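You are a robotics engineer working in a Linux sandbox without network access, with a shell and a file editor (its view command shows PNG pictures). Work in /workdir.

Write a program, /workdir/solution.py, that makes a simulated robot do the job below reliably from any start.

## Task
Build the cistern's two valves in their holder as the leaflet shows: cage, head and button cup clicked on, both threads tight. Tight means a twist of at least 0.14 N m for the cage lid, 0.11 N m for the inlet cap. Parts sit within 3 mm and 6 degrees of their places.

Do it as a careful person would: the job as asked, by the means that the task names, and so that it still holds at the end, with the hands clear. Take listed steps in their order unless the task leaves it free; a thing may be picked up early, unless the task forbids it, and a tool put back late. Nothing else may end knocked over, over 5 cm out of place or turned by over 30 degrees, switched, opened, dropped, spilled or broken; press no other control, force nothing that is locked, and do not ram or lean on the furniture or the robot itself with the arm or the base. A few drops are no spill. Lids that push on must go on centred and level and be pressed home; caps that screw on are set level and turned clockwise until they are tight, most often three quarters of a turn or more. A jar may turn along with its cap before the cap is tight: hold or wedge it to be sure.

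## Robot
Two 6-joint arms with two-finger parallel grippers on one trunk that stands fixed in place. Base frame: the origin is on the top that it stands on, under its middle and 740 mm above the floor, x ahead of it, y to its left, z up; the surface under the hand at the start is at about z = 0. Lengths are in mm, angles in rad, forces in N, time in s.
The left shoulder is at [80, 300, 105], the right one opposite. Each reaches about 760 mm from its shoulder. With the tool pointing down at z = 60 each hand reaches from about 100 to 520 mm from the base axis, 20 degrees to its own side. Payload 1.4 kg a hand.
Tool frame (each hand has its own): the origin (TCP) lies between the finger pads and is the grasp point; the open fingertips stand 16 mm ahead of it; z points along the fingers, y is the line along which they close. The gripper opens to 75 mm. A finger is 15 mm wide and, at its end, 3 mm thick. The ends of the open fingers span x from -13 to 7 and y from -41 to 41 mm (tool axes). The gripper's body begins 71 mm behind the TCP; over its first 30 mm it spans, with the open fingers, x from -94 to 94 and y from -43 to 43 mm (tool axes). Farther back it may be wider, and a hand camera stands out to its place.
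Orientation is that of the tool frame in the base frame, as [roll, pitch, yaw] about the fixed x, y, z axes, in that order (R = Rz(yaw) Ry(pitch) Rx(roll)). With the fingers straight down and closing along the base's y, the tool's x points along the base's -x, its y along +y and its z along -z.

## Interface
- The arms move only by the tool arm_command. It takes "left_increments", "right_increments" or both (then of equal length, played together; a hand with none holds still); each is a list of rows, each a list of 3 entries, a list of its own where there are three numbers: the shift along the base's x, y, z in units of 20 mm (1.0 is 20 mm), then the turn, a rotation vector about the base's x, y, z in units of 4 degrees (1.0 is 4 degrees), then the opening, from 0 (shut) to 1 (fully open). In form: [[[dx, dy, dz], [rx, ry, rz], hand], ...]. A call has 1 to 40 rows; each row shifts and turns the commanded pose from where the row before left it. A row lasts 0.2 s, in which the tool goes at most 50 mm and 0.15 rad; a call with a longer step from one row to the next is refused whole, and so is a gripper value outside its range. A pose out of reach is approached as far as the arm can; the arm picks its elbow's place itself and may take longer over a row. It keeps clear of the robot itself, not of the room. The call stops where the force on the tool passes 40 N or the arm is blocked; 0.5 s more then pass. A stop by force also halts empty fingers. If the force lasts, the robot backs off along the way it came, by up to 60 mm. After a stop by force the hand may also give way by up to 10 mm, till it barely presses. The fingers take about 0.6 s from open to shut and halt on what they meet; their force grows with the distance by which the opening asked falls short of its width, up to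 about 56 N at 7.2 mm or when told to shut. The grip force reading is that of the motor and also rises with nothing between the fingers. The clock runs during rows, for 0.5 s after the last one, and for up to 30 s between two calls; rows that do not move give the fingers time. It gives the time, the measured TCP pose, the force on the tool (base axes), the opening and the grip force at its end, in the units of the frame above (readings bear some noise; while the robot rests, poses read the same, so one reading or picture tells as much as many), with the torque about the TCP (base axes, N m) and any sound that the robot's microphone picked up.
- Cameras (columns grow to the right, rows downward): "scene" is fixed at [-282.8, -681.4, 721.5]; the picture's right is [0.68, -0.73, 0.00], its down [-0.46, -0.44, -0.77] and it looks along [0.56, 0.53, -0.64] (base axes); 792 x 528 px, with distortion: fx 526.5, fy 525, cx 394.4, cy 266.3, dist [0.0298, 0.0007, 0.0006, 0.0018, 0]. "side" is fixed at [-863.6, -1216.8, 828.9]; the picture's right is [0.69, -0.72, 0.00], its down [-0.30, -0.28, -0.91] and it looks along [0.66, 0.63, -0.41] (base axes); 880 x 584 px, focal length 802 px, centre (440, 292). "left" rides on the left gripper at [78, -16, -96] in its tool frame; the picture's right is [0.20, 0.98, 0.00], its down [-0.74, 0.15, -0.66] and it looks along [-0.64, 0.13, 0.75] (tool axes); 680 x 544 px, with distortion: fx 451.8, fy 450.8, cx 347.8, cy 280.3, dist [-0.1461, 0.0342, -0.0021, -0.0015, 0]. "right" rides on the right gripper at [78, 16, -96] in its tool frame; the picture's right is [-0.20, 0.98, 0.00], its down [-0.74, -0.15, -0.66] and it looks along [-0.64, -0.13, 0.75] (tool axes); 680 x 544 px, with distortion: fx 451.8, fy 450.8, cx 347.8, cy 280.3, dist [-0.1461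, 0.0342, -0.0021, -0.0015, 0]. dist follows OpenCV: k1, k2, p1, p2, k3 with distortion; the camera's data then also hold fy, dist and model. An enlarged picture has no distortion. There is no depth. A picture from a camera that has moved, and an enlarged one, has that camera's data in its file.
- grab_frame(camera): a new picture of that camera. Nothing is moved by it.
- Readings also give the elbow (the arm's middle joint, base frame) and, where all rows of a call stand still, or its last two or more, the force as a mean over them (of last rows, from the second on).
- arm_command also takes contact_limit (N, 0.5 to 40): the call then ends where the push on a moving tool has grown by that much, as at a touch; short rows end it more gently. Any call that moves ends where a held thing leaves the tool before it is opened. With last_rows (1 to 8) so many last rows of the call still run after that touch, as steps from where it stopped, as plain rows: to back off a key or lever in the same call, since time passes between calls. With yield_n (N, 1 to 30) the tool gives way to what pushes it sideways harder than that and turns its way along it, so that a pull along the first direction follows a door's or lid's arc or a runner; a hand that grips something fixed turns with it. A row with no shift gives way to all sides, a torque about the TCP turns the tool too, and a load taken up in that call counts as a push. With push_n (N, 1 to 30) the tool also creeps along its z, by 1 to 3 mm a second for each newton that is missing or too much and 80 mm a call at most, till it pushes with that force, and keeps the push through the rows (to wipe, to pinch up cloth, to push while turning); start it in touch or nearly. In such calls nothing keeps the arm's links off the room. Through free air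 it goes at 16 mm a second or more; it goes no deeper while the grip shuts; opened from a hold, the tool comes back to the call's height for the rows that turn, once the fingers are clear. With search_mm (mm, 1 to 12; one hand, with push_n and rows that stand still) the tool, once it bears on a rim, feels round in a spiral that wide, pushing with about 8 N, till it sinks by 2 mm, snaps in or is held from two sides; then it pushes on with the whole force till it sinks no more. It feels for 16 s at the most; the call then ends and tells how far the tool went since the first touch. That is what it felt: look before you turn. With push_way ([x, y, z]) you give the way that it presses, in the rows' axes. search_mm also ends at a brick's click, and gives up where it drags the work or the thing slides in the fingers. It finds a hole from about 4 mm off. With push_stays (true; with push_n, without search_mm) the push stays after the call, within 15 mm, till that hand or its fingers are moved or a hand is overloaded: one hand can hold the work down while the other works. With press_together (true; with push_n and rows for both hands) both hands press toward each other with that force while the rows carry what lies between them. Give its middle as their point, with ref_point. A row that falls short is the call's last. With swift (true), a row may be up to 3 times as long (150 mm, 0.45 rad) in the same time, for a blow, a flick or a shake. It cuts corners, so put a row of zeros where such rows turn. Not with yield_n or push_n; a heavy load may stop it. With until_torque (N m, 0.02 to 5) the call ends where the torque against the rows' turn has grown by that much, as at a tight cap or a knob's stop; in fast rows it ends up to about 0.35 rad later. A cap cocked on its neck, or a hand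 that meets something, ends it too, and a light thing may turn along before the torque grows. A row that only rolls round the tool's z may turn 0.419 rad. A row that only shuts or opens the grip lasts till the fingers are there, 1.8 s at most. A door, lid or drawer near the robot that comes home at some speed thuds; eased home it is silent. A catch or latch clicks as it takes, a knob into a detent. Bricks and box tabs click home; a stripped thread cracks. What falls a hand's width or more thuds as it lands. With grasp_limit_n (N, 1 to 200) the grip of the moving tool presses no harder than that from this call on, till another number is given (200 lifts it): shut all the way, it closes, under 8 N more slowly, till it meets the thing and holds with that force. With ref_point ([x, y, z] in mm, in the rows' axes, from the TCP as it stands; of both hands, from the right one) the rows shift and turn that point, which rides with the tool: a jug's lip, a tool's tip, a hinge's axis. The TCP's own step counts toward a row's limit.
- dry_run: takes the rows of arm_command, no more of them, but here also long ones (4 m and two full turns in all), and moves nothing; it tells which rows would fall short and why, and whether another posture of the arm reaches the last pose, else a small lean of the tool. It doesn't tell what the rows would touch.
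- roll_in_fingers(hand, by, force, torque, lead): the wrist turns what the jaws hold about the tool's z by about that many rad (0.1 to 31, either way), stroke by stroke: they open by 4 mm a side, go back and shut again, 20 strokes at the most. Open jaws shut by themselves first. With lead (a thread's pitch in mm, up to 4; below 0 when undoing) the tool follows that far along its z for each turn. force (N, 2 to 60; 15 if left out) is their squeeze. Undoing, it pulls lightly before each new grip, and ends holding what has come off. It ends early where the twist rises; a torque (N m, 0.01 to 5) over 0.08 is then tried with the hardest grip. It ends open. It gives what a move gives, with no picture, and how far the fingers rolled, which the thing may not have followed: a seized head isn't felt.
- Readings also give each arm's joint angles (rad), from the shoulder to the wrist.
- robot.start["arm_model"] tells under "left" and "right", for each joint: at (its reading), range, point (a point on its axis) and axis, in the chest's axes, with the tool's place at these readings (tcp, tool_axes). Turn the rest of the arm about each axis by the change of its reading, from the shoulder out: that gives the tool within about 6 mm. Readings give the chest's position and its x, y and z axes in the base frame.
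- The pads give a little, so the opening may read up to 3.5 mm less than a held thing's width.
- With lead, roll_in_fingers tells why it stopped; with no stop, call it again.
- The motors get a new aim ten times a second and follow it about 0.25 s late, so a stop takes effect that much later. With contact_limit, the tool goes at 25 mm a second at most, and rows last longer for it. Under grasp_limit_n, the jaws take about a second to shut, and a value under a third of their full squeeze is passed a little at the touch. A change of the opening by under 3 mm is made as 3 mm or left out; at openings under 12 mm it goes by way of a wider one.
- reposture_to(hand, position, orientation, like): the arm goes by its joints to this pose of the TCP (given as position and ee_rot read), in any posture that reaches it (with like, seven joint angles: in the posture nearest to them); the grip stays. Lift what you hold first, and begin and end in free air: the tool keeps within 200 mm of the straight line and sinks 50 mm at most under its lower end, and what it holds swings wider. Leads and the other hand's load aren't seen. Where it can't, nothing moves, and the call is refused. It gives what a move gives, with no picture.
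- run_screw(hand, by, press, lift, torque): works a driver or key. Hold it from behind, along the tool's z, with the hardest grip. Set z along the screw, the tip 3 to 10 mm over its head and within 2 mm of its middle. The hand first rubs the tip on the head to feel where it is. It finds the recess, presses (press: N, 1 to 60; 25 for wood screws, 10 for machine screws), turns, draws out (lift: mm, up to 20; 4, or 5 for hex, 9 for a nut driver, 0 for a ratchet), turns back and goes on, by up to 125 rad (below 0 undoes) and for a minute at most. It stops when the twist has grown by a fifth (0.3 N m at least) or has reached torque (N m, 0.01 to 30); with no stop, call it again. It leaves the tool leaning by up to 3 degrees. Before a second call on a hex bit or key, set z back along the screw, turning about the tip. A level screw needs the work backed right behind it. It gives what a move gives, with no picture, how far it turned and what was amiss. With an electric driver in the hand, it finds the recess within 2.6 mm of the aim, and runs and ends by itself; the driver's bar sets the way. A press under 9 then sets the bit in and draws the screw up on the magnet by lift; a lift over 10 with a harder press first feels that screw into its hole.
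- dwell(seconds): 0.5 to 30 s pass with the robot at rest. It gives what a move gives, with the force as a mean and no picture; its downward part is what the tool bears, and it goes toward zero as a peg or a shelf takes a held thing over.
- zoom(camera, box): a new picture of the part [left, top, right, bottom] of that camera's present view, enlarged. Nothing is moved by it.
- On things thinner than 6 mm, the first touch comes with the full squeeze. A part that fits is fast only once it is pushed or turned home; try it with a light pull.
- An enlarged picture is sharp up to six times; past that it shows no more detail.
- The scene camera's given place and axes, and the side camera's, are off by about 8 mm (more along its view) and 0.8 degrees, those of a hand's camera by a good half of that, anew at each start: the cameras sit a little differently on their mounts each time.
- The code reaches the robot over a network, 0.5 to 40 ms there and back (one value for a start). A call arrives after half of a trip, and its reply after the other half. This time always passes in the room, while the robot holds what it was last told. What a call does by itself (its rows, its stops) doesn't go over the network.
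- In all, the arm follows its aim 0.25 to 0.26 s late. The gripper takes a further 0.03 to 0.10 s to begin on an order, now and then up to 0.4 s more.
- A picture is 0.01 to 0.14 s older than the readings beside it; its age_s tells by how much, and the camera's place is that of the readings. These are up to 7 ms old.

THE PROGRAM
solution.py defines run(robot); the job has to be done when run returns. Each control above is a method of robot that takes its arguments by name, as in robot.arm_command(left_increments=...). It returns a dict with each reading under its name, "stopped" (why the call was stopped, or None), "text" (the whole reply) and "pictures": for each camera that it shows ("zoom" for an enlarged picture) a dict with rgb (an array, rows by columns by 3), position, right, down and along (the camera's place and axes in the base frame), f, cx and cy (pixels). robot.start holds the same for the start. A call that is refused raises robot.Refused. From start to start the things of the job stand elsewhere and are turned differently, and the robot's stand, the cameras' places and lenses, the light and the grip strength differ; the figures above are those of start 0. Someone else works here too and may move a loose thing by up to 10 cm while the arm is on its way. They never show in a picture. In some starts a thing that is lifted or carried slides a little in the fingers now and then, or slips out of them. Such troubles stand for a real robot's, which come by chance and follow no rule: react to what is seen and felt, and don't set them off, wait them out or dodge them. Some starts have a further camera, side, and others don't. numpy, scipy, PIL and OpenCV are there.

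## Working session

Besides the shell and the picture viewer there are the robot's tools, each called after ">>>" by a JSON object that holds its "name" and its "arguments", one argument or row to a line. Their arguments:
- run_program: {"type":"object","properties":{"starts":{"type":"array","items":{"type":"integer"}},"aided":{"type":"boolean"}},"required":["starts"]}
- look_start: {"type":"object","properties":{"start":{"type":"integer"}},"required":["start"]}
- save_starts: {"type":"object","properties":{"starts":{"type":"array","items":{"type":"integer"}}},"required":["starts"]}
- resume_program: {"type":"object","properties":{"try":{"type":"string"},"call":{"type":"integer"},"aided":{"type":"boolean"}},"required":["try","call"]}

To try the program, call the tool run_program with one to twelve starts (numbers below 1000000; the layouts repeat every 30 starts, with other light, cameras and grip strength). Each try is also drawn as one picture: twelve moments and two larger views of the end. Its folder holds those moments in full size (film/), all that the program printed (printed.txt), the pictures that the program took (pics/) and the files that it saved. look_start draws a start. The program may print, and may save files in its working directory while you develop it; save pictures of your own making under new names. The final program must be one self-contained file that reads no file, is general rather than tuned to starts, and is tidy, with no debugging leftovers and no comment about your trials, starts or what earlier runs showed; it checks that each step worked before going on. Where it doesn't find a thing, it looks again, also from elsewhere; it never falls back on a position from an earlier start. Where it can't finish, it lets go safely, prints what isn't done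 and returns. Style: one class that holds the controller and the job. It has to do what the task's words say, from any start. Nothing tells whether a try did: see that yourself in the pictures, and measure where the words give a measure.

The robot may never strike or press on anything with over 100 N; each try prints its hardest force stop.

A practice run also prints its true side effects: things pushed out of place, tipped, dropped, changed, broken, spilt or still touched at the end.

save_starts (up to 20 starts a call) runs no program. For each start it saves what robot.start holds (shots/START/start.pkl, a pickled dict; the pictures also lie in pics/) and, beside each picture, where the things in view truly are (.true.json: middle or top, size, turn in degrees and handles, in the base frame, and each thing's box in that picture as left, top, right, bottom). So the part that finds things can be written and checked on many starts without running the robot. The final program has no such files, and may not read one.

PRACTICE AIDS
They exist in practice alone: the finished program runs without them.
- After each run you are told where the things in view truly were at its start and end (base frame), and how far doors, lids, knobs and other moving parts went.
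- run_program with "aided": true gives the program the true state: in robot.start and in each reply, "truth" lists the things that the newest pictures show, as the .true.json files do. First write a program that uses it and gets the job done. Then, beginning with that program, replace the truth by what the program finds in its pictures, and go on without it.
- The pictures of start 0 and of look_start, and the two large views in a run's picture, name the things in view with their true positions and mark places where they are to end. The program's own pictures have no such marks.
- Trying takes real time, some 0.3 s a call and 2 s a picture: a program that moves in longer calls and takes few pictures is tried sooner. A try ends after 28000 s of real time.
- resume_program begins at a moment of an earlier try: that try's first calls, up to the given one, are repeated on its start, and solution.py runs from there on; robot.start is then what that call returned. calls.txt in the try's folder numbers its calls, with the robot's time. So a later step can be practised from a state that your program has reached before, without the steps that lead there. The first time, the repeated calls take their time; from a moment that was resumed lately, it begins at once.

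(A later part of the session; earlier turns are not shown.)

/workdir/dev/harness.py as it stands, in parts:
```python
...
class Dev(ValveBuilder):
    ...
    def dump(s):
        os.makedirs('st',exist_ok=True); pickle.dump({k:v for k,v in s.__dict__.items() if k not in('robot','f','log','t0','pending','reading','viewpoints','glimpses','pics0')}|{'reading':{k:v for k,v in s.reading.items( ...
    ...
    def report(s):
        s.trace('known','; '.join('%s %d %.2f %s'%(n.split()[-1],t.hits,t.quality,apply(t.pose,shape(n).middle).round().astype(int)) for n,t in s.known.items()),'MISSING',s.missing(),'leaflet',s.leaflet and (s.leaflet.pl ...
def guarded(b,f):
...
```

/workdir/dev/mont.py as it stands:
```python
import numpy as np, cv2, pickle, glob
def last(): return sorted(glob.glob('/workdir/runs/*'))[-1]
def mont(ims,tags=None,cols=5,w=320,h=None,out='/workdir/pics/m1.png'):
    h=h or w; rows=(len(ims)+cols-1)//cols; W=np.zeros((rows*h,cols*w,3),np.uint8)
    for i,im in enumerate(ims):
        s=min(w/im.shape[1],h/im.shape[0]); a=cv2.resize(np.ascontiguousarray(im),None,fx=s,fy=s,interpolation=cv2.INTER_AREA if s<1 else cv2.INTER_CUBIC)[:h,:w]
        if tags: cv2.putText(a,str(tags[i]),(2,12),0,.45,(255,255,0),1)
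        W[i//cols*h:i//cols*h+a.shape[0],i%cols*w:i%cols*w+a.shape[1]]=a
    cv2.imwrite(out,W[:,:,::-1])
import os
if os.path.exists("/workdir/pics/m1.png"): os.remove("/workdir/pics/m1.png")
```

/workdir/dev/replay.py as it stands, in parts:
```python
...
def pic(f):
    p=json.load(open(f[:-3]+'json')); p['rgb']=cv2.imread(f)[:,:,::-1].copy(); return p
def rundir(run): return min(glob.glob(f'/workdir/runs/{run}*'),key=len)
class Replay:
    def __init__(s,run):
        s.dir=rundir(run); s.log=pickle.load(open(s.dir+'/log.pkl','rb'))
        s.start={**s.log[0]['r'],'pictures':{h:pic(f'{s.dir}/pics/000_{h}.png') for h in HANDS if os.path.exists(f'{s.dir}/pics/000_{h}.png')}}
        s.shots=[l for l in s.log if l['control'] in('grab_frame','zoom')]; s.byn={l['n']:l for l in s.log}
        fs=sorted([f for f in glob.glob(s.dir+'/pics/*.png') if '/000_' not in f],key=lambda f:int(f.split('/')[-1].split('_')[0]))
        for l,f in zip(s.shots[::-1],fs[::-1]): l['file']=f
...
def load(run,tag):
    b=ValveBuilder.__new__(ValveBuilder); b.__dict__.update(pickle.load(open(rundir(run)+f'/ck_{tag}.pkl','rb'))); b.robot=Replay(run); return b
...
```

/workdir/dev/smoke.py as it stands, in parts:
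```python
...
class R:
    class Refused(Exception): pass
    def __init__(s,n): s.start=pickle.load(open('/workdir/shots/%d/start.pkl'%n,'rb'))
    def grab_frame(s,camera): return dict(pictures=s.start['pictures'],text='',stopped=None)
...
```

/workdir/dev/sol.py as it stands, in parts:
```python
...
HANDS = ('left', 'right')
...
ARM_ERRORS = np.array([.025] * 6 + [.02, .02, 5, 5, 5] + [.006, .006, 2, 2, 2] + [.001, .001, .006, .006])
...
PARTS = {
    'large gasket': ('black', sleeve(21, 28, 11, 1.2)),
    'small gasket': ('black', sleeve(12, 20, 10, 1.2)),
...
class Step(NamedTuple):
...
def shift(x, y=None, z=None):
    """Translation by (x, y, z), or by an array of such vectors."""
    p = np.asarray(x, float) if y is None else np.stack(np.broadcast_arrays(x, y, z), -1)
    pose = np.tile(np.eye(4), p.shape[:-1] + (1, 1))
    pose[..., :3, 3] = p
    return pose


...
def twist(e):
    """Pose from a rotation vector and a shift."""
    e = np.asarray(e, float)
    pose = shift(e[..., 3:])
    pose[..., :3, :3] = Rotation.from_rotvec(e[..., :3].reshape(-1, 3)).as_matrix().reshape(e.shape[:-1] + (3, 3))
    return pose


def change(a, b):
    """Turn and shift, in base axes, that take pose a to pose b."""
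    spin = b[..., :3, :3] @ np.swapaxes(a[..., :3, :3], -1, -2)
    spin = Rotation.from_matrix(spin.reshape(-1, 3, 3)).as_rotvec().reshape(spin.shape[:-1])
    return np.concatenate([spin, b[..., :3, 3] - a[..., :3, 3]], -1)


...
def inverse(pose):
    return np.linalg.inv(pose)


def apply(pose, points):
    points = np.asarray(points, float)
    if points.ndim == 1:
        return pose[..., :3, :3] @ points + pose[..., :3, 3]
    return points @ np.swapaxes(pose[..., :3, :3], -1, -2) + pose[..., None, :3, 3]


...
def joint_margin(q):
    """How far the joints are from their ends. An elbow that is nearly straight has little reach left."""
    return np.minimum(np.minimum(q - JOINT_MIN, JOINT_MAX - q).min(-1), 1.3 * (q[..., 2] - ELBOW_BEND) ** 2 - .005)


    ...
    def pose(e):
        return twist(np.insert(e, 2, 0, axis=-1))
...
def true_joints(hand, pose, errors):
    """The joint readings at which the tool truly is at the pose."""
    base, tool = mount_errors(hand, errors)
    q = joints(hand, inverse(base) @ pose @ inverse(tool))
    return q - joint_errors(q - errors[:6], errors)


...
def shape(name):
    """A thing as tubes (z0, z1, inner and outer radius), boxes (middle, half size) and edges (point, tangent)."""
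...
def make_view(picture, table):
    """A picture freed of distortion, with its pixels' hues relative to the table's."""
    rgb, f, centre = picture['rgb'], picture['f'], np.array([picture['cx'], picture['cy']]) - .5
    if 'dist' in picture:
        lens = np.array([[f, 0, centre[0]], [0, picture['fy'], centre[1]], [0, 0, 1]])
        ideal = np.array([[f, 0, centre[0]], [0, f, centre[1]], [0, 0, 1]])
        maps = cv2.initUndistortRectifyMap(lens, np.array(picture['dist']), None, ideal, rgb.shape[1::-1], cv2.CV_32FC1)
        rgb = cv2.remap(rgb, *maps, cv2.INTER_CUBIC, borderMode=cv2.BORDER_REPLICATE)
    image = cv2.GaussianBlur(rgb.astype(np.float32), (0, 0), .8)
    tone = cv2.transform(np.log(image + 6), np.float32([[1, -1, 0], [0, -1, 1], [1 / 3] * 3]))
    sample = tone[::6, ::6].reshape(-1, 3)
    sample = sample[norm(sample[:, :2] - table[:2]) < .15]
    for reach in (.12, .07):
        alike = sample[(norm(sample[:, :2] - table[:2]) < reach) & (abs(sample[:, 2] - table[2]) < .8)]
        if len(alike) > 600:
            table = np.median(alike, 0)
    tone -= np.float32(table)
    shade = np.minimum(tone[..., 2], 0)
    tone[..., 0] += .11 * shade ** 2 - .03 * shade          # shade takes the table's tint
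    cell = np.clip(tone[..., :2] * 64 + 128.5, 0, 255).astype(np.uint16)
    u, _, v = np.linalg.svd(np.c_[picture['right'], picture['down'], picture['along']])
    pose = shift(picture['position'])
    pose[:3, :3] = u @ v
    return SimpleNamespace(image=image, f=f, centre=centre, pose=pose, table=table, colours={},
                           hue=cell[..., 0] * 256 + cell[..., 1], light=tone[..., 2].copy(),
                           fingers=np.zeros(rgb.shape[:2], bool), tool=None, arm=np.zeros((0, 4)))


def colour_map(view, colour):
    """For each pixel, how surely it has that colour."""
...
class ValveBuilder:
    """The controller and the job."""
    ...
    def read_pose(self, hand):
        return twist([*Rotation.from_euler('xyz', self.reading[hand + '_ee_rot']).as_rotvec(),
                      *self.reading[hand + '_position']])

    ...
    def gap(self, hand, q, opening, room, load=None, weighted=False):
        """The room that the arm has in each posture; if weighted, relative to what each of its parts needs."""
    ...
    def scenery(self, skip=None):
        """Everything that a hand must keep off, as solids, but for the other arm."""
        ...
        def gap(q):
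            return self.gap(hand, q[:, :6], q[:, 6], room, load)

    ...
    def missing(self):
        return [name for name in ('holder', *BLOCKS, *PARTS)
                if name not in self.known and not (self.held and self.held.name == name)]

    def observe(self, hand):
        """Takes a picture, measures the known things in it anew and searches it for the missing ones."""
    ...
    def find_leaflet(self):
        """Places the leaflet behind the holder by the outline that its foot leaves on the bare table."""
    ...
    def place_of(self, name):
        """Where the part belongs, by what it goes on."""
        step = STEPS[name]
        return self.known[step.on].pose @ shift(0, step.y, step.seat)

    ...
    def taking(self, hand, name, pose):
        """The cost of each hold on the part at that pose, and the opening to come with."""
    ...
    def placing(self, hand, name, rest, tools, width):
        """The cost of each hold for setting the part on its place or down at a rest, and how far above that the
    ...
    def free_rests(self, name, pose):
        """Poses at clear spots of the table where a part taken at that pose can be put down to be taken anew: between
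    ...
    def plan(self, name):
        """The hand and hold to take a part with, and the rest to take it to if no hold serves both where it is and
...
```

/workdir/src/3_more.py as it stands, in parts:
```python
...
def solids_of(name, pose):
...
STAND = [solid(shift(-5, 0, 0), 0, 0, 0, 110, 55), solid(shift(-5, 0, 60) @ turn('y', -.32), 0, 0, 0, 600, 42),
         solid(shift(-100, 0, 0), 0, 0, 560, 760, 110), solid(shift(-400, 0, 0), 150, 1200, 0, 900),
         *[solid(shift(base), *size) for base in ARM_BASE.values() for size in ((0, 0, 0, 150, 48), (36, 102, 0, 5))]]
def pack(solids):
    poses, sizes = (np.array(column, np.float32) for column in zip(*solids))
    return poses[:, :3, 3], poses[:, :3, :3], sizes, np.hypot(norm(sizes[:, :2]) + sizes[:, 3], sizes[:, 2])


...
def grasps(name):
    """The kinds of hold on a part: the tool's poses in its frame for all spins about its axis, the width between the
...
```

```bash
cd /workdir/dev; export OMP_NUM_THREADS=1; cat ../runs/055_start120/pics/007_right.json | tr -d '\n ' | cut -c1-600; echo; cat > feed.py <<'EOF'
from replay import *
class Feed:
    class Refused(Exception): pass
    def __init__(s,run):
        s.dir=rundir(run); n=int(s.dir.split('start')[-1])
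        s.start=dict(pickle.load(open('/workdir/shots/%d/start.pkl'%(n%30),'rb')))
        s.start['pictures']={h:pic(f'{s.dir}/pics/000_{h}.png') for h in HANDS}
        s.files=sorted([f for f in glob.glob(s.dir+'/pics/*.png') if '/000_' not in f],key=lambda f:int(f.split('/')[-1].split('_')[0]))
        for h in HANDS: s.start.update(s.rd(h,s.start['pictures'][h]))
    def rd(s,h,p,w=75):
        m=M[h]; cam=shift(p['position']); u,_,v=np.linalg.svd(np.c_[p['right'],p['down'],p['along']]); cam[:3,:3]=u@v
        t=cam@m; return {h+'_position':t[:3,3],h+'_ee_rot':Rotation.from_matrix(t[:3,:3]).as_euler('xyz'),h+'_width':w}
    def grab_frame(s,camera):
        p=pic(s.cur); return dict(s.rd(camera,p,s.w),pictures={camera:p},text='',stopped=None)
    def dry_run(s,**k): return dict(text='',stopped=None)
def mounts():
    st=pickle.load(open('/workdir/shots/0/start.pkl','rb')); out={}
    for h in HANDS:
        p=st['pictures'][h]; cam=shift(p['position']); u,_,v=np.linalg.svd(np.c_[p['right'],p['down'],p['along']]); cam[:3,:3]=u@v
        out[h]=inverse(cam)@twist([*Rotation.from_euler('xyz',st[h+'_ee_rot']).as_rotvec(),*st[h+'_position']])
    return out
M=mounts()
def truth(run):
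    n=int(rundir(run).split('start')[-1])%30
    return json.load(open(glob.glob('/workdir/shots/%d/pics/*scene.true.json'%n)[0]))
def feed(run,count=99,each=None):
    R=Feed(run); b=ValveBuilder(R)
    for i,f in enumerate(R.files[:count]):
        h=f.split('_')[-1][:-4]
        if h=='zoom': break
        R.cur,R.w=f,75 if i<2 else 4
        v=b.observe(h)
        if i>1 and not b.leaflet:
            bare=(cv2.blur(colour_map(v,'table')*(abs(v.light)<.7),(5,5))>.7)&~v.fingers
            b.glimpses.append(SimpleNamespace(shot=v.shot,f=v.f,centre=v.centre,bare=bare))
            if 'holder' in b.known: b.find_leaflet()
        if each: each(b,v,i,f)
    return b
def rep(b): return '; '.join('%s %d %.2f %s'%(n.split()[-1],t.hits,t.quality,apply(t.pose,shape(n).middle).round().astype(int)) for n,t in b.known.items())
EOF
cat > t70.py <<'EOF'
from feed import *
def each(b,v,i,f):
    g=b.known.get('large gasket'); h=b.known.get('holder')
    print(f[-13:],len(b.known),'holder',h and h.pose[:3,3].round(1),h and h.pose[:2,2].round(3),'g',g and g.pose[:3,3].round(1),b.leaflet and b.leaflet.place[:2,3])
b=feed('055_start120',99,each); print(rep(b)); print(b.missing())
for h in HANDS: print(h,(b.errors[h]/ARM_ERRORS).round(1))
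pickle.dump({k:v for k,v in b.__dict__.items() if k!='robot'},open('/tmp/b120.pkl','wb'))
try: print(b.plan('large gasket').cost)
except Setback as e: print(e)
EOF
python t70.py; grep known ../runs/056_start120/out.txt
```

```text
{"position":[165.6,-178.6,292.6],"right":[0.1074,0.7958,0.596],"down":[0.485,-0.5653,0.6673],"along":[0.8679,0.2175,-0.4466],"f":451.8,"cx":347.8,"cy":280.3,"fy":450.8,"dist":[-0.1461,0.0342,-0.0021,-0.0015,0],"model":"radial","age_s":0.045}

/001_left.png 1 holder None None g None None
003_right.png 1 holder None None g None None
007_right.png 2 holder None None g None None
/010_left.png 6 holder None None g None None
/013_left.png 6 holder None None g None None
015_right.png 9 holder None None g None None
018_right.png 12 holder None None g [ 186.4 -136.2    0. ] None
/020_left.png 13 holder None None g [ 186.3 -136.2    0. ] None
/023_left.png 13 holder None None g [ 186.3 -136.2    0. ] None
025_right.png 15 holder [ 376.9 -177.8    0. ] [-0.  0.] g [ 184.7 -139.2    0. ] [180. -66.]
/028_left.png 18 holder [ 378.5 -178.4    0. ] [-0.  0.] g [ 186.7 -138.3    0. ] [180. -66.]
030_right.png 19 holder [ 379.7 -184.1    0. ] [-0.  0.] g [ 188.3 -141.7    0. ] [180. -66.]
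033_right.png 20 holder [ 379.6 -184.1    0. ] [-0.  0.] g [ 188.3 -141.8    0. ] [180. -66.]
/035_left.png 19 holder [ 379.8 -184.1    0. ] [-0.  0.] g [ 188.5 -141.7    0.1] [180. -66.]
/038_left.png 19 holder [ 379.7 -184.    -0. ] [-0.  0.] g [ 188.4 -141.7    0.1] [180. -66.]
/040_left.png 19 holder [ 379.8 -184.1   -0. ] [-0.  0.] g [ 188.4 -141.7    0.1] [180. -66.]
/043_left.png 19 holder [ 379.6 -183.8    0. ] [-0.  0.] g [ 188.3 -141.5    0.1] [180. -66.]
/045_left.png 19 holder [ 379.5 -183.9   -0. ] [-0.  0.] g [ 188.  -141.6    0.1] [180. -66.]
/048_left.png 19 holder [ 379.3 -183.8   -0. ] [-0.  0.] g [ 187.8 -141.5    0.1] [180. -66.]
051_right.png 19 holder [ 379.5 -183.7   -0. ] [-0.  0.] g [ 188.1 -141.4    0. ] [180. -66.]
/053_left.png 19 holder [ 379.5 -183.6   -0. ] [-0.  0.] g [ 188.  -141.4    0. ] [180. -66.]
/056_left.png 19 holder [ 379.5 -183.6   -0. ] [-0.  0.] g [ 188.1 -141.3    0. ] [180. -66.]
/058_left.png 19 holder [ 379.6 -183.5   -0. ] [-0.  0.] g [ 188.1 -141.2    0. ] [180. -66.]
/061_left.png 19 holder [ 379.6 -183.5   -0. ] [-0.01  0.  ] g [ 188.1 -141.2    0. ] [180. -66.]
/063_left.png 19 holder [ 379.6 -183.5   -0. ] [-0.01  0.  ] g [ 188.1 -141.2    0. ] [180. -66.]
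/066_left.png 19 holder [ 379.6 -183.6   -0. ] [-0.01  0.  ] g [ 188.1 -141.3    0. ] [180. -66.]
/068_left.png 19 holder [ 379.5 -183.5   -0. ] [-0.01  0.  ] g [ 188.  -141.2    0. ] [180. -66.]
/071_left.png 19 holder [ 379.5 -183.5   -0.1] [-0.01  0.  ] g [ 188.  -141.2    0. ] [180. -66.]
073_right.png 19 holder [ 379.3 -183.2   -0. ] [-0.01  0.  ] g [ 187.8 -140.8    0. ] [180. -66.]
float 4 0.95 [440 220  18]; tube 1 0.71 [414 120  43]; cage 3 0.81 [547  73  60]; seal 10 0.88 [329  28   8]; stud 3 0.80 [315  79  15]; ring 6 0.79 [244 120  11]; float 18 0.96 [ 267 -276   24]; riser 12 0.86 [ 432 -328   16]; diaphragm 7 0.88 [ 310 -376   13]; gasket 19 0.85 [ 188 -141    6]; ring 19 0.87 [ 268 -138    7]; head 5 0.82 [ 458 -192   19]; gasket 6 0.83 [460 -57   5]; holder 17 0.99 [ 379 -183   20]; block 9 0.98 [ 404 -398   13]; seat 16 0.85 [241   8  77]; lid 16 0.86 [141   0  14]; block 2 0.99 [415  34  13]; cap 5 0.94 [ 159 -574   15]
['button cup']
left [-0.8  0.   0.2 -1.   0.8 -0.6  0.2 -0.6 -0.3  0.1  0.  -0.8 -0.2  0.3  0.6  0.   0.4  0.4  0.5  0.9]
right [-0.2  0.  -0.   2.5  2.3 -0.4  0.2 -0.3  0.4  0.  -0.9 -0.9 -0.3  0.2  0.6 -0.3 -0.1 -0.1  1.3  0.5]
no hand can take it
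66 known float 8 0.96 [440 220  18]; cage 8 0.81 [547  74  60]; tube 8 0.86 [413 116  43]; seal 9 0.90 [329  28   8]; stud 9 0.75 [315  79  15]; diaphragm 4 0.82 [ 312 -376   13]; holder 12 0.98 [ 380 -183   20]; block 4 0.99 [ 405 -397   13]; block 7 0.98 [415  34  13]; seat 10 0.83 [241   8  77]; head 6 0.85 [ 458 -192   19]; ring 8 0.90 [ 269 -138    7]; riser 5 0.80 [ 433 -327   17]; float 5 0.95 [ 268 -275   24]; gasket 8 0.84 [ 188 -141    6]; lid 8 0.96 [141  -1  14]; ring 5 0.80 [244 120  11]; gasket 4 0.84 [460 -57   5]; cup 5 0.76 [182 281  13]; cap 1 0.69 [ 160 -577   15] MISSING [] leaflet (array([176., -72.]), np.float64(-7.0))
```

```bash
cd /workdir/dev; export OMP_NUM_THREADS=1; cat > t71.py <<'EOF'
from feed import *
b=ValveBuilder.__new__(ValveBuilder); b.__dict__.update(pickle.load(open('/tmp/b120.pkl','rb'))); b.robot=Feed('055_start120')
name='large gasket'; pose=b.known[name].pose; kinds=grasps(name)
for h in HANDS:
    c,o=b.taking(h,name,pose); l,d=b.placing(h,name,None,kinds.tools,kinds.width)
    print(h,'take',np.isfinite(c).sum(),c.min(),'place',np.isfinite(l).sum(),l.min())
    tools=pose@kinds.tools
    q=true_joints(h,tools,b.errors[h]); ok=(joint_margin(q)>.06)&np.isfinite(q).all(-1)
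    for room,lab in ((pack(b.scenery(name)),'scenery'),(pack(solids_of(name,pose)),'self'),(pack(STAND),'stand')):
        g=b.gap(h,q[ok],np.full(ok.sum(),20.),room,weighted=True); print('  ',lab,ok.sum(),np.sort(g)[-5:])
    tools=b.place_of(name)@kinds.tools
    q=true_joints(h,tools,b.errors[h]); ok=(joint_margin(q)>.06)&np.isfinite(q).all(-1)
    g=b.gap(h,q[ok],np.full(ok.sum(),15.),pack(b.scenery(name)),weighted=True); print('   place',ok.sum(),np.sort(g)[-5:])
print(pose, len(b.free_rests(name,pose)))
EOF
python t71.py; sed -n 60,135p ../src/3_more.py; sed -n 183,215p ../src/3_more.py
```

```text
left take 0 inf place 98 0.08635951411319635
   scenery 267 [-5.75 -5.75 -5.75 -5.74 -5.74]
   self 267 [4.91 4.92 4.95 4.96 4.99]
   stand 267 [5.38 5.38 5.39 5.39 5.39]
   place 168 [5.03 5.03 5.03 5.03 5.03]
right take 0 inf place 225 0.08557164007767468
   scenery 348 [-5.75 -5.75 -5.74 -5.74 -5.74]
   self 348 [4.9  4.91 4.91 4.96 4.98]
   stand 348 [5.38 5.38 5.38 5.39 5.39]
   place 301 [5.33 5.33 5.33 5.33 5.33]
[[   1.     -0.      0.    187.83]
 [   0.      1.     -0.   -140.84]
 [  -0.      0.      1.      0.03]
 [   0.      0.      0.      1.  ]] 8
    for bottom, top, _, radius in shape(name).tubes:
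        if rows and abs(radius - rows[-1][2]) < 2.5:
            rows[-1][1:] = top, max(radius, rows[-1][2])
        else:
            rows.append([bottom, top, radius])
    return rows


@lru_cache(None)
def part_spheres(name):
    spheres = []
    for bottom, top, radius in drums(name):
        size = min(radius, max((top - bottom) / 2, 7), 14)
        ring = circle(radius - size, 0)[:, :2] if radius > size + 2 else np.zeros((1, 2))
        levels = np.linspace(bottom + size, top - size, int((top - bottom) / size)) if top - bottom > 2.2 * size else [
            (bottom + top) / 2]
        spheres += [(*p, z, size * 1.15, 1, 0) for p in ring[::len(ring) // 8 + 1] for z in levels]
    return np.array(spheres)


def solid(pose, half_x, half_y, bottom, top, radius=0):
    """A box along the pose's z axis, grown sideways by a radius; with no width it is a cylinder."""
    return pose @ shift(0, 0, (bottom + top) / 2), (half_x, half_y, (top - bottom) / 2, radius)


def solids_of(name, pose):
    if name not in PARTS:
        return [solid(pose @ shift(x, y, 0), half_x, half_y, z - half_z, z + half_z)
                for x, y, z, half_x, half_y, half_z in shape(name).boxes]
    hollow = shape(name).height if name in GASKETS else 25 * (name == 'valve cage')     # fingers fit in that far
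    middle, width = wall_at(name, 4)
    ring = [solid(pose @ shift(p[:3]), 0, 0, 0, hollow, width / 2) for p in circle(middle, 0)[::5]] if hollow else []
    return ring + [solid(pose, 0, 0, max(bottom, hollow), top, radius)
                   for bottom, top, radius in drums(name) if top > hollow]


# The arms' feet and the pole between them.
STAND = [solid(shift(-5, 0, 0), 0, 0, 0, 110, 55), solid(shift(-5, 0, 60) @ turn('y', -.32), 0, 0, 0, 600, 42),
         solid(shift(-100, 0, 0), 0, 0, 560, 760, 110), solid(shift(-400, 0, 0), 150, 1200, 0, 900),
         *[solid(shift(base), *size) for base in ARM_BASE.values() for size in ((0, 0, 0, 150, 48), (36, 102, 0, 5))]]


def pack(solids):
    poses, sizes = (np.array(column, np.float32) for column in zip(*solids))
    return poses[:, :3, 3], poses[:, :3, :3], sizes, np.hypot(norm(sizes[:, :2]) + sizes[:, 3], sizes[:, 2])


def sphere_gaps(centres, radii, room, horizon=35, table=True):
    """For each sphere, its distance from the table or the nearest of the packed solids, up to the horizon."""
    middles, axes, sizes, reach = room
    flat, radii = centres.reshape(-1, 3).astype(np.float32), np.broadcast_to(radii, centres.shape[:-1]).ravel()
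    squared = (flat ** 2).sum(1)[:, None] - 2 * flat @ middles.T + (middles ** 2).sum(1)
    i, j = np.nonzero(squared < (reach + np.float32(radii + horizon)[:, None]) ** 2)
    x, y, z = (abs(np.einsum('nk,nkl->nl', flat[i] - middles[j], axes[j])) - sizes[j, :3]).T

    def combined(a, b):
        return np.hypot(np.maximum(a, 0), np.maximum(b, 0)) + np.minimum(np.maximum(a, b), 0)

    distance = flat[:, 2] + (0 if table else 1000)
    np.minimum.at(distance, i, combined(combined(x, y) - sizes[j, 3], z))
    return np.minimum(distance - radii, horizon).reshape(centres.shape[:-1])


def travel_distance(a, b):
    """About how far, in mm, the hand's farthest corner goes between two postures (joints, and perhaps opening)."""
    return norm((a - b) * (450, 450, 400, 270, 200, 130, .5)[:np.shape(a)[-1]])


def find_path(gap, start, goal, margin, rng):
    """Postures from start to goal whose straight links keep the margin, or less near cramped ends; None if none is
    found. Two trees grow towards each other, and the path is then shortened."""
    ends = gap(np.array([start, goal])) - 1

    def reach(a, b):
        qs = np.linspace(a, b, int(travel_distance(a, b) / 12) + 2)
        near = [end + .12 * travel_distance(qs, q) for end, q in zip(ends, (start, goal))]
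def wall_at(name, height):
    """The mean radius and the thickness of a part's wall at that height."""
    return next(((inner + outer) / 2, outer - inner) for _, top, inner, outer in shape(name).tubes if height < top)


def pad_point(name):
    """Where a part's axis passes between the fingers: low parts are taken with the very tips."""
    if name in GASKETS:
        return np.array((2.5, 0, 12.3))
    tall = shape(name).height > 35.5 and name != 'inlet head'
    return np.array((-1, 0, 7) if name in PEGS else (-2, 0, 4) if tall else (1, 0, 10))


@lru_cache(None)
def grasps(name):
    """The kinds of hold on a part: the tool's poses in its frame for all spins about its axis, the width between the
    fingers and a cost. The cage can also be pinched by the wall at its foot, which reaches farther."""
    tilts = [*range(-150, 1, 15), 15, 25, 35, 44, 50, 56, 65, *range(75, 151, 15)]
    holds = [(height, tilt, name in GASKETS, .3 * rank)
             for rank, height in enumerate(STEPS[name].holds) for tilt in tilts]
    holds += [(4, tilt, True, 0) for tilt in (-165, -150, 150, 165, 180) if name == 'valve cage']
    kinds, own, hand = [], pack(solids_of(name, np.eye(4))), hand_spheres('left')
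    for height, tilt, by_wall, cost in holds:
        (radius, thickness), tilt = wall_at(name, height), np.radians(tilt)
        for aside in (-radius, radius) if by_wall else (0,):
            tools = turn('z', SPINS) @ shift(0, aside, height) @ leaning(0, tilt) @ shift(-pad_point(name))
            width = thickness if by_wall else 2 * radius + thickness
            shut = apply(shift(0, 0, -.7) @ tools[0], hand[:, :3] + hand[:, 5:] * (0, width + 5, 0))
            if by_wall or sphere_gaps(shut, hand[:, 3], own, table=False).min() > 0:     # else they meet a wider part
                kinds.append((tools, [width], cost + .6 * (abs(tilt) - .25) ** 2 + .8 * (tilt < 0)))
    return SimpleNamespace(**dict(zip(('tools', 'width', 'cost'), map(np.array, zip(*kinds)))))
```

```bash
cd /workdir/dev; export OMP_NUM_THREADS=1; cat > t72.py <<'EOF'
from feed import *
prev=set()
def each(b,v,i,f):
    global prev
    now=set(b.known)
    for n in now-prev:
        t=b.known[n]; print(f[-13:],'+',n,'%.2f'%t.quality,apply(t.pose,shape(n).middle).round(),t.pose[:3,2].round(1))
    for n in prev-now: print(f[-13:],'-',n)
    prev=now
    if b.hints and i in (12,13,20,28): print([(h.name,h.spot.round(),round(h.worth,2)) for h in b.hints])
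b=feed(sys.argv[1],int(sys.argv[2]),each)
print({n:t.pose[:3,3].round() for n,t in b.last_seen.items()},b.missing())
EOF
python t72.py 055_start120 99 | grep -E "cup|-|\[\(|\{" | grep -vE "\+ (valve|flush|lift|half|inlet|height|cage|holder)"; echo; python t72.py 055_start134 40 | grep -vE "\+ (valve|flush f|flush s|lift|half|inlet|height|cage|holder)"
```

```text
/010_left.png + full flush ring 0.67 [250. 124.  11.] [-0.  0.  1.]
018_right.png + large gasket 0.77 [ 186. -136.    6.] [-0. -0.  1.]
/020_left.png + small gasket 0.65 [470. -50.   5.] [-0. -0.  1.]
/028_left.png + button cup 0.66 [ 199. -139.   13.] [-0. -0.  1.]
/035_left.png - button cup
{'button cup': array([ 189., -137.,   -0.])} ['button cup']

010_right.png + large gasket 0.80 [543.  -8.   5.] [0. 0. 1.]
010_right.png + flush block 0.95 [ 417. -102.   13.] [-0.  0.  1.]
012_right.png + small gasket 0.75 [ 140. -384.    5.] [ 0. -0.  1.]
012_right.png + button cup 0.76 [ 166. -265.   14.] [0. 0. 1.]
/030_left.png + full flush ring 0.70 [181.  10.  11.] [ 0. -0.  1.]
[('valve seat', array([ 485., -238.,   73.]), np.float64(0.7)), ('valve seat', array([ 520., -243.,   21.]), np.float64(0.51)), ('valve seat', array([ 540., -406.,    5.]), np.float64(0.54))]
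[('valve seat', array([ 485., -238.,   73.]), np.float64(0.7)), ('valve seat', array([ 520., -243.,   21.]), np.float64(0.51)), ('valve seat', array([ 540., -406.,    5.]), np.float64(0.54))]
[('valve seat', array([ 485., -238.,   73.]), np.float64(0.7)), ('valve seat', array([ 520., -243.,   21.]), np.float64(0.51)), ('valve seat', array([ 540., -406.,    5.]), np.float64(0.54))]
[('valve seat', array([ 485., -238.,   73.]), np.float64(0.7)), ('valve seat', array([ 520., -243.,   21.]), np.float64(0.51)), ('valve seat', array([ 540., -406.,    5.]), np.float64(0.54))]
{} ['valve seat']
```

```bash
cd /workdir/dev; export OMP_NUM_THREADS=1; cat > t73.py <<'EOF'
from feed import *
def why(b,name):
    pose=b.known[name].pose; kinds=grasps(name)
    for h in HANDS:
        c,o=b.taking(h,name,pose); l,d=b.placing(h,name,None,kinds.tools,kinds.width)
        print('   ',h,'take',np.isfinite(c).sum(),'%.1f'%c.min(),'place',np.isfinite(l).sum(),'%.1f'%l.min(),end='')
    print()
def each(b,v,i,f):
    if i>=36 and i%3==0 and 'large gasket' in b.known:
        print(f[-13:],b.missing(),list(b.last_seen),b.known['large gasket'].pose[:3,3].round(),b.leaflet and (b.leaflet.place[:2,3],b.leaflet.place[1,0])); why(b,'large gasket')
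b=feed('055_start134',58,each); print(rep(b)); print(b.known['holder'].pose)
pickle.dump({k:v for k,v in b.__dict__.items() if k!='robot'},open('/tmp/b134.pkl','wb'))
EOF
python t73.py; cut -c1-220 ../runs/056_start134/out.txt | head -24; head -130 ../runs/055_start134/calls.txt | awk '{printf "%s ", substr($4,1,1)}'
```

```text
089_right.png ['valve seat'] [] [536.  -6.  -0.] (array([156.,   9.]), np.float64(-0.0599280776889571))
    left take 37 0.1 place 22 0.1    right take 33 0.1 place 216 0.1
/096_left.png ['valve seat'] [] [536.  -6.  -0.] (array([156.,   9.]), np.float64(-0.0599280776889571))
    left take 37 0.1 place 22 0.1    right take 33 0.1 place 216 0.1
104_right.png [] [] [536.  -6.  -0.] (array([156.,   9.]), np.float64(-0.0599280776889571))
    left take 37 0.1 place 22 0.1    right take 34 0.1 place 200 0.1
111_right.png [] [] [536.  -7.  -0.] (array([156.,   9.]), np.float64(-0.0599280776889571))
    left take 37 0.1 place 21 0.1    right take 34 0.1 place 199 0.1
118_right.png [] [] [536.  -7.  -0.] (array([156.,   9.]), np.float64(-0.0599280776889571))
    left take 37 0.1 place 20 0.1    right take 33 0.1 place 200 0.1
125_right.png [] [] [536.  -7.  -0.] (array([156.,   9.]), np.float64(-0.0599280776889571))
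    left take 37 0.1 place 20 0.1    right take 34 0.1 place 200 0.1
/132_left.png [] [] [536.  -7.  -0.] (array([156.,   9.]), np.float64(-0.0599280776889571))
    left take 37 0.1 place 20 0.1    right take 34 0.1 place 200 0.1
139_right.png [] [] [536.  -7.  -0.] (array([156.,   9.]), np.float64(-0.0599280776889571))
    left take 37 0.1 place 20 0.1    right take 34 0.1 place 200 0.1
cage 10 0.82 [360 188  29]; float 15 0.88 [346  31  18]; holder 39 0.99 [ 382 -319   20]; block 44 0.98 [ 409 -100   13]; tube 10 0.80 [ 271 -181   43]; gasket 37 0.85 [536  -7   5]; stud 38 0.76 [ 501 -141   15]; cup 6 0.76 [ 161 -266   13]; head 9 0.84 [ 258 -253   19]; gasket 3 0.91 [ 136 -385    5]; lid 12 0.87 [ 190 -168   14]; seal 4 0.87 [ 259 -326    8]; block 8 0.98 [ 415 -531   13]; riser 7 0.84 [ 283 -482   16]; diaphragm 8 0.77 [ 453 -615   13]; float 4 0.97 [ 104 -621   24]; ring 3 0.77 [  98 -453    7]; cap 33 0.80 [ 462 -419   15]; ring 9 0.82 [181   9  11]; seat 9 0.77 [ 473 -235   77]
[[   1.     -0.02   -0.    382.2 ]
 [   0.02    1.     -0.   -318.71]
 [   0.      0.      1.     -0.04]
 [   0.      0.      0.      1.  ]]
14 forget inlet cap False
18 forget cage lid False
18 forget half flush stud False
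20 forget full flush ring False
22 forget large gasket False
22 forget cage lid False
26 forget inlet riser False
26 forget flush seal False
26 forget inlet head False
28 forget cage lid False
28 known cage 4 0.91 [371 184  28]; holder 7 0.97 [ 384 -320   20]; block 5 0.93 [ 416 -124   13]; block 1 0.77 [ 412 -533   13]; diaphragm 1 0.78 [ 448 -618   13]; float 1 0.87 [  98 -615   24]; ring 1 0.73 [  95 -447  
28 CHECKPOINT survey t50 c13
28 plan large gasket cost 0.3 right h11 t35 open 31 rest None
31 forget large gasket False
33 SETBACK large gasket it is no longer where it was
33 plan large gasket cost 0.3 right h11 t35 open 31 rest None
35 forget large gasket False
35 SETBACK large gasket it is no longer where it was
35 plan large gasket cost 0.4 right h11 t35 open 31 rest None
46 gripped 7.00 7.00 12.50
48  held r 0.83 dg 1.1d 1.9 
52  held r 0.87 lz 0.12 dg 5.2d 1.5 off 5.3d 0.8 -1.1 24.9
55  held r 0.87 lz 0.17 dg 0.1d 0.1 off 0.7d 1.0 1.5 26.5
58  held r 0.66 lz 0.19 dg 0.1d 0.2 off 0.6d 0.8 1.2 6.6
g a g a a g a g a g a g a g a g a g a g a g a g a g a g a g a g a g a g a g a g a g a g a g a g a g a g a g a g a g a g a g a g a g a g a g a g a g a g a g a g a g a g a g a g a g a g a g a g a g a g a g a g a g a g a g a g a g a g a g a g a g a g a g a g a g 
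```

```bash
cd /workdir/dev; export OMP_NUM_THREADS=1; cat > t74.py <<'EOF'
from feed import *
b=ValveBuilder.__new__(ValveBuilder); b.__dict__.update(pickle.load(open('/tmp/b134.pkl','rb'))); b.robot=Feed('055_start134')
for h in HANDS: print(h,(b.errors[h]/ARM_ERRORS).round(1), change(b.stated_mount[h],b.mount[h]).round(3))
try: p=b.plan('large gasket'); print(p.cost,p.hand)
except Setback as e: print(e)
EOF
python t74.py; grep -n "" ../runs/055_start134/calls.txt | sed -n '70,200p' | awk '{printf "%s:%s ", $2, substr($4,1,1)}'; echo; ls ../runs/055_start134/pics/*.png | sed 's/.*\///' | head -110 | tr '\n' ' '; echo;  grep known ../runs/056_start134/out.txt
```

```text
left [ 0.3  0.2  0.3  2.9 -0.3 -1.8  0.2 -0.7  0.3  0.5 -0.3 -0.4 -0.4  0.3  0.5  0.5  0.5  0.1  1.4  0.4] [-0.   -0.   -0.   -1.63  0.55 -6.59]
right [ 0.4 -0.  -0.   1.2 -0.5  1.7 -0.  -0.4 -0.2 -0.6 -0.6  0.2 -0.1  0.4  0.5  0.1  0.5  0.1  0.8  1.1] [-0.    0.    0.    3.44 -0.35 -6.77]
0.3039768467742791 right
96.8:g 98.6:a 98.6:g 100.5:a 100.5:g 102.1:a 102.2:g 106.6:a 106.6:g 108.5:a 108.5:g 112.8:a 112.8:g 120.1:a 120.1:g 121.5:a 121.5:g 125.8:a 125.8:g 128.2:a 128.2:g 133.3:a 133.4:g 139.6:a 139.6:g 141.8:a 141.8:g 143.2:a 143.2:g 146.5:a 146.5:g 149.5:a 149.5:g 151.8:a 151.9:g 156.2:a 156.3:g 159.2:a 159.2:g 162.2:a 162.2:g 163.9:a 163.9:g 167.4:a 167.4:g 169.9:a 169.9:g 178.8:a 178.9:g 182.5:a 182.5:g 188.6:a 188.6:g 190.2:a 190.3:g 193.2:a 193.2:g 194.8:a 194.8:g 196.4:a 196.4:g 197.9:a 197.9:g 202.6:a 202.6:g 205.7:a 205.7:g 213.0:a 213.0:g 218.1:a 218.1:g 221.8:a 221.9:g 224.7:a 224.7:g 226.5:a 226.5:g 227.9:a 227.9:g 229.7:a 229.8:g 231.9:a 231.9:g 233.7:a 233.7:g 235.2:a 235.2:g 236.6:a 236.6:g 238.0:a 238.0:g 243.2:a 243.2:g 249.5:a 249.5:g 252.8:a 252.8:g 262.1:a 263.7:a 263.7:g 270.1:a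 270.1:g 273.4:a 273.4:g 276.4:a 276.4:g 282.6:a 282.6:g 284.7:a 284.8:g 287.9:a 287.9:g 291.1:a 291.1:g 292.7:a 292.7:g 294.3:a 294.4:g 295.9:a 295.9:g 300.2:a 300.2:g 304.3:a 304.3:g 305.9:a 305.9:g 308.0:a 308.1:g 309.9:a 309.9:g 311.3:a 
000_left.png 000_right.png 000_scene.png 000_side.png 001_left.png 003_right.png 007_left.png 010_right.png 012_right.png 015_right.png 017_right.png 020_left.png 022_right.png 025_right.png 027_right.png 030_left.png 033_right.png 035_right.png 038_right.png 040_right.png 042_right.png 045_right.png 047_right.png 049_right.png 052_right.png 054_right.png 056_right.png 059_right.png 061_right.png 063_right.png 065_right.png 068_right.png 070_right.png 072_right.png 075_right.png 077_right.png 079_right.png 082_right.png 084_right.png 086_right.png 089_right.png 091_right.png 094_right.png 096_left.png 099_right.png 102_left.png 104_right.png 106_left.png 1070_right.png 1071_zoom.png 1074_zoom.png 1075_right.png 1079_right.png 1081_left.png 1083_left.png 1087_left.png 1090_left.png 1093_left.png 1096_right.png 1098_left.png 109_right.png 1103_left.png 1107_left.png 1109_right.png 1111_right.png 1115_right.png 1117_right.png 1118_zoom.png 111_right.png 1121_right.png 1122_zoom.png 1136_zoom.png 1137_right.png 1141_left.png 1143_right.png 1145_right.png 1149_right.png 114_right.png 1151_right.png 1152_zoom.png 1155_right.png 1156_zoom.png 1164_zoom.png 1165_right.png 1167_right.png 1169_right.png 116_right.png 1174_right.png 1176_right.png 1177_zoom.png 1180_right.png 1181_zoom.png 1188_zoom.png 1189_right.png 118_right.png 120_left.png 123_left.png 125_right.png 127_left.png 130_left.png 132_left.png 134_right.png 136_right.png 139_right.png 141_right.png 144_left.png 146_right.png 148_right.png 151_right.png 153_right.png 
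28 known cage 4 0.91 [371 184  28]; holder 7 0.97 [ 384 -320   20]; block 5 0.93 [ 416 -124   13]; block 1 0.77 [ 412 -533   13]; diaphragm 1 0.78 [ 448 -618   13]; float 1 0.87 [  98 -615   24]; ring 1 0.73 [  95 -447    7]; float 2 0.79 [354  28  18]; tube 3 0.84 [ 276 -202   43]; seat 2 0.75 [ 476 -239   76]; cap 1 0.71 [ 461 -422   15]; stud 2 0.67 [ 505 -145   15]; gasket 1 0.82 [545 -37   6]; ring 1 0.69 [188 -14  11]; riser 2 0.79 [ 281 -505   17]; seal 2 0.86 [ 260 -348    8]; head 2 0.83 [ 260 -275   19]; cup 2 0.70 [ 163 -286   13]; gasket 1 0.78 [ 135 -406    5]; lid 1 0.73 [ 195 -187   14] MISSING [] leaflet (array([160., -12.]), np.float64(-3.0))
```

```bash
cd /workdir/dev; export OMP_NUM_THREADS=1; cat mv.py; cat > t75.py <<'EOF'
from replay import *
d=rundir(sys.argv[1])
for n in sorted(int(f.split('/')[-1][:-4]) for f in glob.glob(d+'/st/*.pkl')):
    if not int(sys.argv[2])<=n<=int(sys.argv[3]): continue
    s=pickle.load(open(d+'/st/%d.pkl'%n,'rb'))
    print(n,' '.join('%s:%d%s'%(k.split()[-1][:4],t.hits,apply(t.pose,shape(k).middle)[:2].round().astype(int)) for k,t in s['known'].items() if k in('holder','flush block','large gasket','lift tube','button cup','valve cage','valve seat','inlet riser')),'|',(s['errors']['right']/ARM_ERRORS)[[0,3,4,5,9]].round(1))
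EOF
python t75.py 056_start134 0 60; sed -n '24,60p' ../runs/056_start134/out.txt | cut -c1-150
```

```text
import sys; from mont import *
run=sys.argv[1]; run=min(glob.glob(f'/workdir/runs/{run}*'),key=len) if '/' not in run else run
a,b=(int(sys.argv[2]),int(sys.argv[3])) if len(sys.argv)>3 else (0,9999)
fs=[f for f in sorted(glob.glob(run+'/v/*.jpg')) if a<=int(f.split('/')[-1][:4])<=b]
if len(sys.argv)>4: fs=[f for f in fs if f.endswith(tuple(x+'.jpg' for x in sys.argv[4].split(',')))]
n=len(fs); cols=2 if n<=4 else 3 if n<=9 else 4 if n<=16 else 6 if n<=36 else 8; w=min(680,1640//cols)
mont([cv2.imread(f)[:480,:,::-1] for f in fs],[f.split('/')[-1][:-4] for f in fs],cols,w,w*480//680); print(n)
0  | [0. 0. 0. 0. 0.]
2 cage:1[378 184] | [0. 0. 0. 0. 0.]
5 cage:1[378 184] hold:1[ 384 -324] | [-0.   0.9 -0.2 -0.  -0. ]
7 cage:1[387 185] hold:1[ 384 -324] | [-0.   0.9 -0.2 -0.  -0. ]
9 cage:2[383 184] hold:1[ 384 -324] | [-0.   0.9 -0.2 -0.  -0. ]
11 cage:2[383 184] hold:2[ 382 -318] bloc:1[ 416 -530] rise:1[ 283 -482] | [-0.   0.8 -0.9  0.9 -0. ]
13 cage:2[383 184] hold:2[ 381 -316] bloc:1[ 413 -528] rise:1[ 281 -479] | [-0.   0.8 -1.   1.2 -0. ]
15 cage:3[375 186] hold:2[ 380 -316] bloc:1[ 413 -528] rise:1[ 281 -479] gask:1[556 -15] | [-0.   0.8 -1.   1.2 -0. ]
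17 cage:3[373 186] hold:2[ 380 -316] bloc:1[ 412 -528] rise:1[ 280 -479] gask:1[545 -13] tube:1[ 280 -202] | [-0.   0.8 -1.   1.2 -0. ]
19 cage:3[373 186] hold:3[ 384 -319] bloc:1[ 415 -532] rise:1[ 283 -483] gask:1[545 -12] tube:1[ 281 -203] seat:1[ 474 -237] | [ 0.   0.8 -0.5  1.4  0. ]
21 cage:3[373 187] hold:3[ 384 -319] bloc:1[ 415 -532] rise:1[ 283 -483] gask:1[560  -9] tube:2[ 279 -198] seat:1[ 474 -237] | [ 0.   0.8 -0.5  1.4  0. ]
23 cage:3[372 188] hold:4[ 384 -323] bloc:1[ 412 -536] rise:1[ 281 -485] tube:2[ 280 -197] seat:1[ 476 -242] gask:1[542 -35] | [-0.5  0.9 -0.5  1.5  0. ]
25 cage:4[372 185] hold:5[ 384 -321] bloc:1[ 411 -534] rise:1[ 281 -482] tube:2[ 278 -201] seat:2[ 476 -239] gask:1[543 -37] | [-0.6  1.  -0.6  1.5  0.5]
27 cage:4[372 185] hold:6[ 384 -320] bloc:1[ 412 -533] tube:2[ 278 -201] seat:2[ 476 -239] gask:1[546 -39] rise:1[ 280 -508] cup:1[ 162 -287] | [-0.6  1.  -0.6  1.5  0.5]
30 cage:4[371 184] hold:7[ 384 -320] bloc:1[ 412 -533] tube:3[ 276 -202] seat:2[ 476 -239] gask:1[545 -37] rise:2[ 281 -505] cup:2[ 163 -286] | [-0.5  1.  -0.6  1.5  0.6]
32 cage:4[370 183] hold:7[ 384 -319] bloc:1[ 413 -532] tube:3[ 276 -201] seat:1[ 473 -247] rise:2[ 282 -504] cup:2[ 162 -285] gask:1[553 -29] | [-0.4  1.  -0.6  1.4  0.6]
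34 cage:4[370 184] hold:7[ 384 -319] bloc:1[ 413 -532] tube:3[ 276 -201] seat:1[ 473 -247] rise:2[ 282 -503] cup:2[ 162 -285] gask:1[553 -29] | [-0.4  0.9 -0.6  1.4  0.5]
36 cage:4[369 185] hold:7[ 384 -319] bloc:1[ 414 -532] tube:3[ 276 -199] seat:1[ 474 -245] rise:2[ 283 -501] cup:2[ 163 -283] gask:1[543 -10] | [-0.3  1.  -0.6  1.5  0.4]
38 cage:4[369 185] hold:7[ 385 -319] bloc:1[ 414 -532] tube:3[ 276 -199] seat:1[ 474 -245] rise:2[ 283 -501] cup:2[ 163 -283] gask:2[543 -10] | [-0.3  1.  -0.6  1.5  0.4]
47 cage:4[369 185] hold:7[ 384 -320] bloc:1[ 413 -533] tube:3[ 276 -199] seat:1[ 474 -245] rise:2[ 282 -501] cup:2[ 163 -283] | [-0.3  1.1 -0.5  1.5  0.4]
50 cage:4[369 184] hold:7[ 384 -320] bloc:1[ 413 -533] tube:3[ 276 -199] seat:1[ 474 -245] rise:2[ 282 -501] cup:2[ 163 -283] | [-0.3  1.1 -0.4  1.5  0.4]
51 cage:4[369 184] hold:8[ 384 -320] bloc:1[ 414 -533] tube:3[ 276 -199] seat:2[ 469 -239] rise:2[ 283 -502] cup:2[ 163 -283] | [-0.4  1.  -0.5  1.4  0.6]
53 cage:4[369 184] hold:8[ 384 -321] bloc:2[ 413 -533] tube:3[ 276 -200] seat:3[ 469 -241] rise:2[ 283 -502] cup:2[ 163 -284] | [-0.4  1.  -0.5  1.4  0.6]
54 cage:4[369 184] hold:9[ 385 -320] bloc:2[ 414 -533] tube:3[ 276 -199] seat:4[ 470 -242] rise:2[ 283 -501] cup:2[ 163 -284] | [-0.4  0.9 -0.5  1.4  0.6]
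56 cage:4[369 184] hold:9[ 385 -320] bloc:3[ 414 -533] tube:3[ 276 -200] seat:5[ 470 -242] rise:2[ 283 -502] cup:2[ 163 -284] | [-0.4  0.9 -0.5  1.4  0.6]
57 cage:4[369 183] hold:10[ 386 -321] bloc:3[ 415 -533] tube:3[ 277 -200] seat:6[ 472 -243] rise:2[ 285 -502] cup:2[ 164 -284] | [-0.5  0.9 -0.5  1.3  0.6]
60 cage:4[369 183] hold:10[ 386 -321] bloc:4[ 415 -533] tube:3[ 277 -200] seat:7[ 471 -243] rise:2[ 285 -503] cup:2[ 164 -285] | [-0.6  0.9 -0.6  1.3  0.6]
58  held r 0.66 lz 0.19 dg 0.1d 0.2 off 0.6d 0.8 1.2 6.6
62  held r 0.69 lz 0.22 dg 0.1d 0.1 off 0.3d 0.2 0.4 5.6
63   lower 0 [ 1.5 -0.1  0.9] 6.50
64   lower 0 [ 0.4 -1.1  0.7] 6.50
65 down 0.77 0.00
69 check 0.23 0.76
69   off deg[-0.3  0.3  0. ] mm[ 0.7 -2.3  2. ]
69 CHECKPOINT large gasket t96 c19
70 plan small gasket cost 1.3 right h10 t25 open 32 rest None
72 forget small gasket True
72 SETBACK small gasket it does not look as expected
78 plan small gasket cost 6.2 right h10 t15 open 32 rest None
80 forget button cup False
85 gripped 9.20 8.00 25.60
87 forget cage lid False
87  held r 0.91 dg 3.5d 4.3 
90  held r 0.70 lz 0.59 dg 0.2d 4.1 off 0.8d -5.1 1.2 31.3
93  held r 0.69 lz 0.40 dg 0.3d 1.9 off 0.3d 1.2 -0.2 4.9
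97  held r 0.69 lz 0.53 dg 0.1d 2.6 off 0.4d -1.8 0.3 7.6
100  held r 0.66 lz 0.54 dg 0.1d 0.8 off 0.2d 0.4 -1.1 7.1
101   lower 0 [1.1 1.1 5.5] 9.20
102   lower 0 [1.1 1.2 5.4] 9.20
103   lower 4 [1.2 0.7 5.2] 9.20
104   lower 8 [ 1.9 -0.3  4.8] 9.20
107   lower 0 [0.6 0.8 5. ] 9.20
108   lower 4 [ 1.  -0.1  5. ] 9.20
109   lower 8 [ 0.6 -0.1  4.5] 9.20
113   lower 0 [ 0.1 -0.3  4.4] 9.20
114   lower 4 [-0.7 -1.5  3.4] 9.20
115   lower 8 [-1.7 -1.3  2.9] 9.20
123   lower 0 [-0.3 -1.2  4.1] 9.20
124   lower 4 [-0.9 -1.2  3.9] 9.20
125   lower 8 [-0.7 -1.8  3.2] 9.20
133   lower 0 [-1.2 -0.4  4.4] 9.20
134   lower 4 [-1.2 -0.8  4.3] 9.20
135   lower 8 [-1.4 -1.   3.7] 9.20
143  held r 0.57 lz 0.50 dg 1.5d 3.6 off 2.6d 1.3 1.0 35.2
```

```bash
cd /workdir/dev; python mv.py 056_start134 12 29
```

```text
9
```

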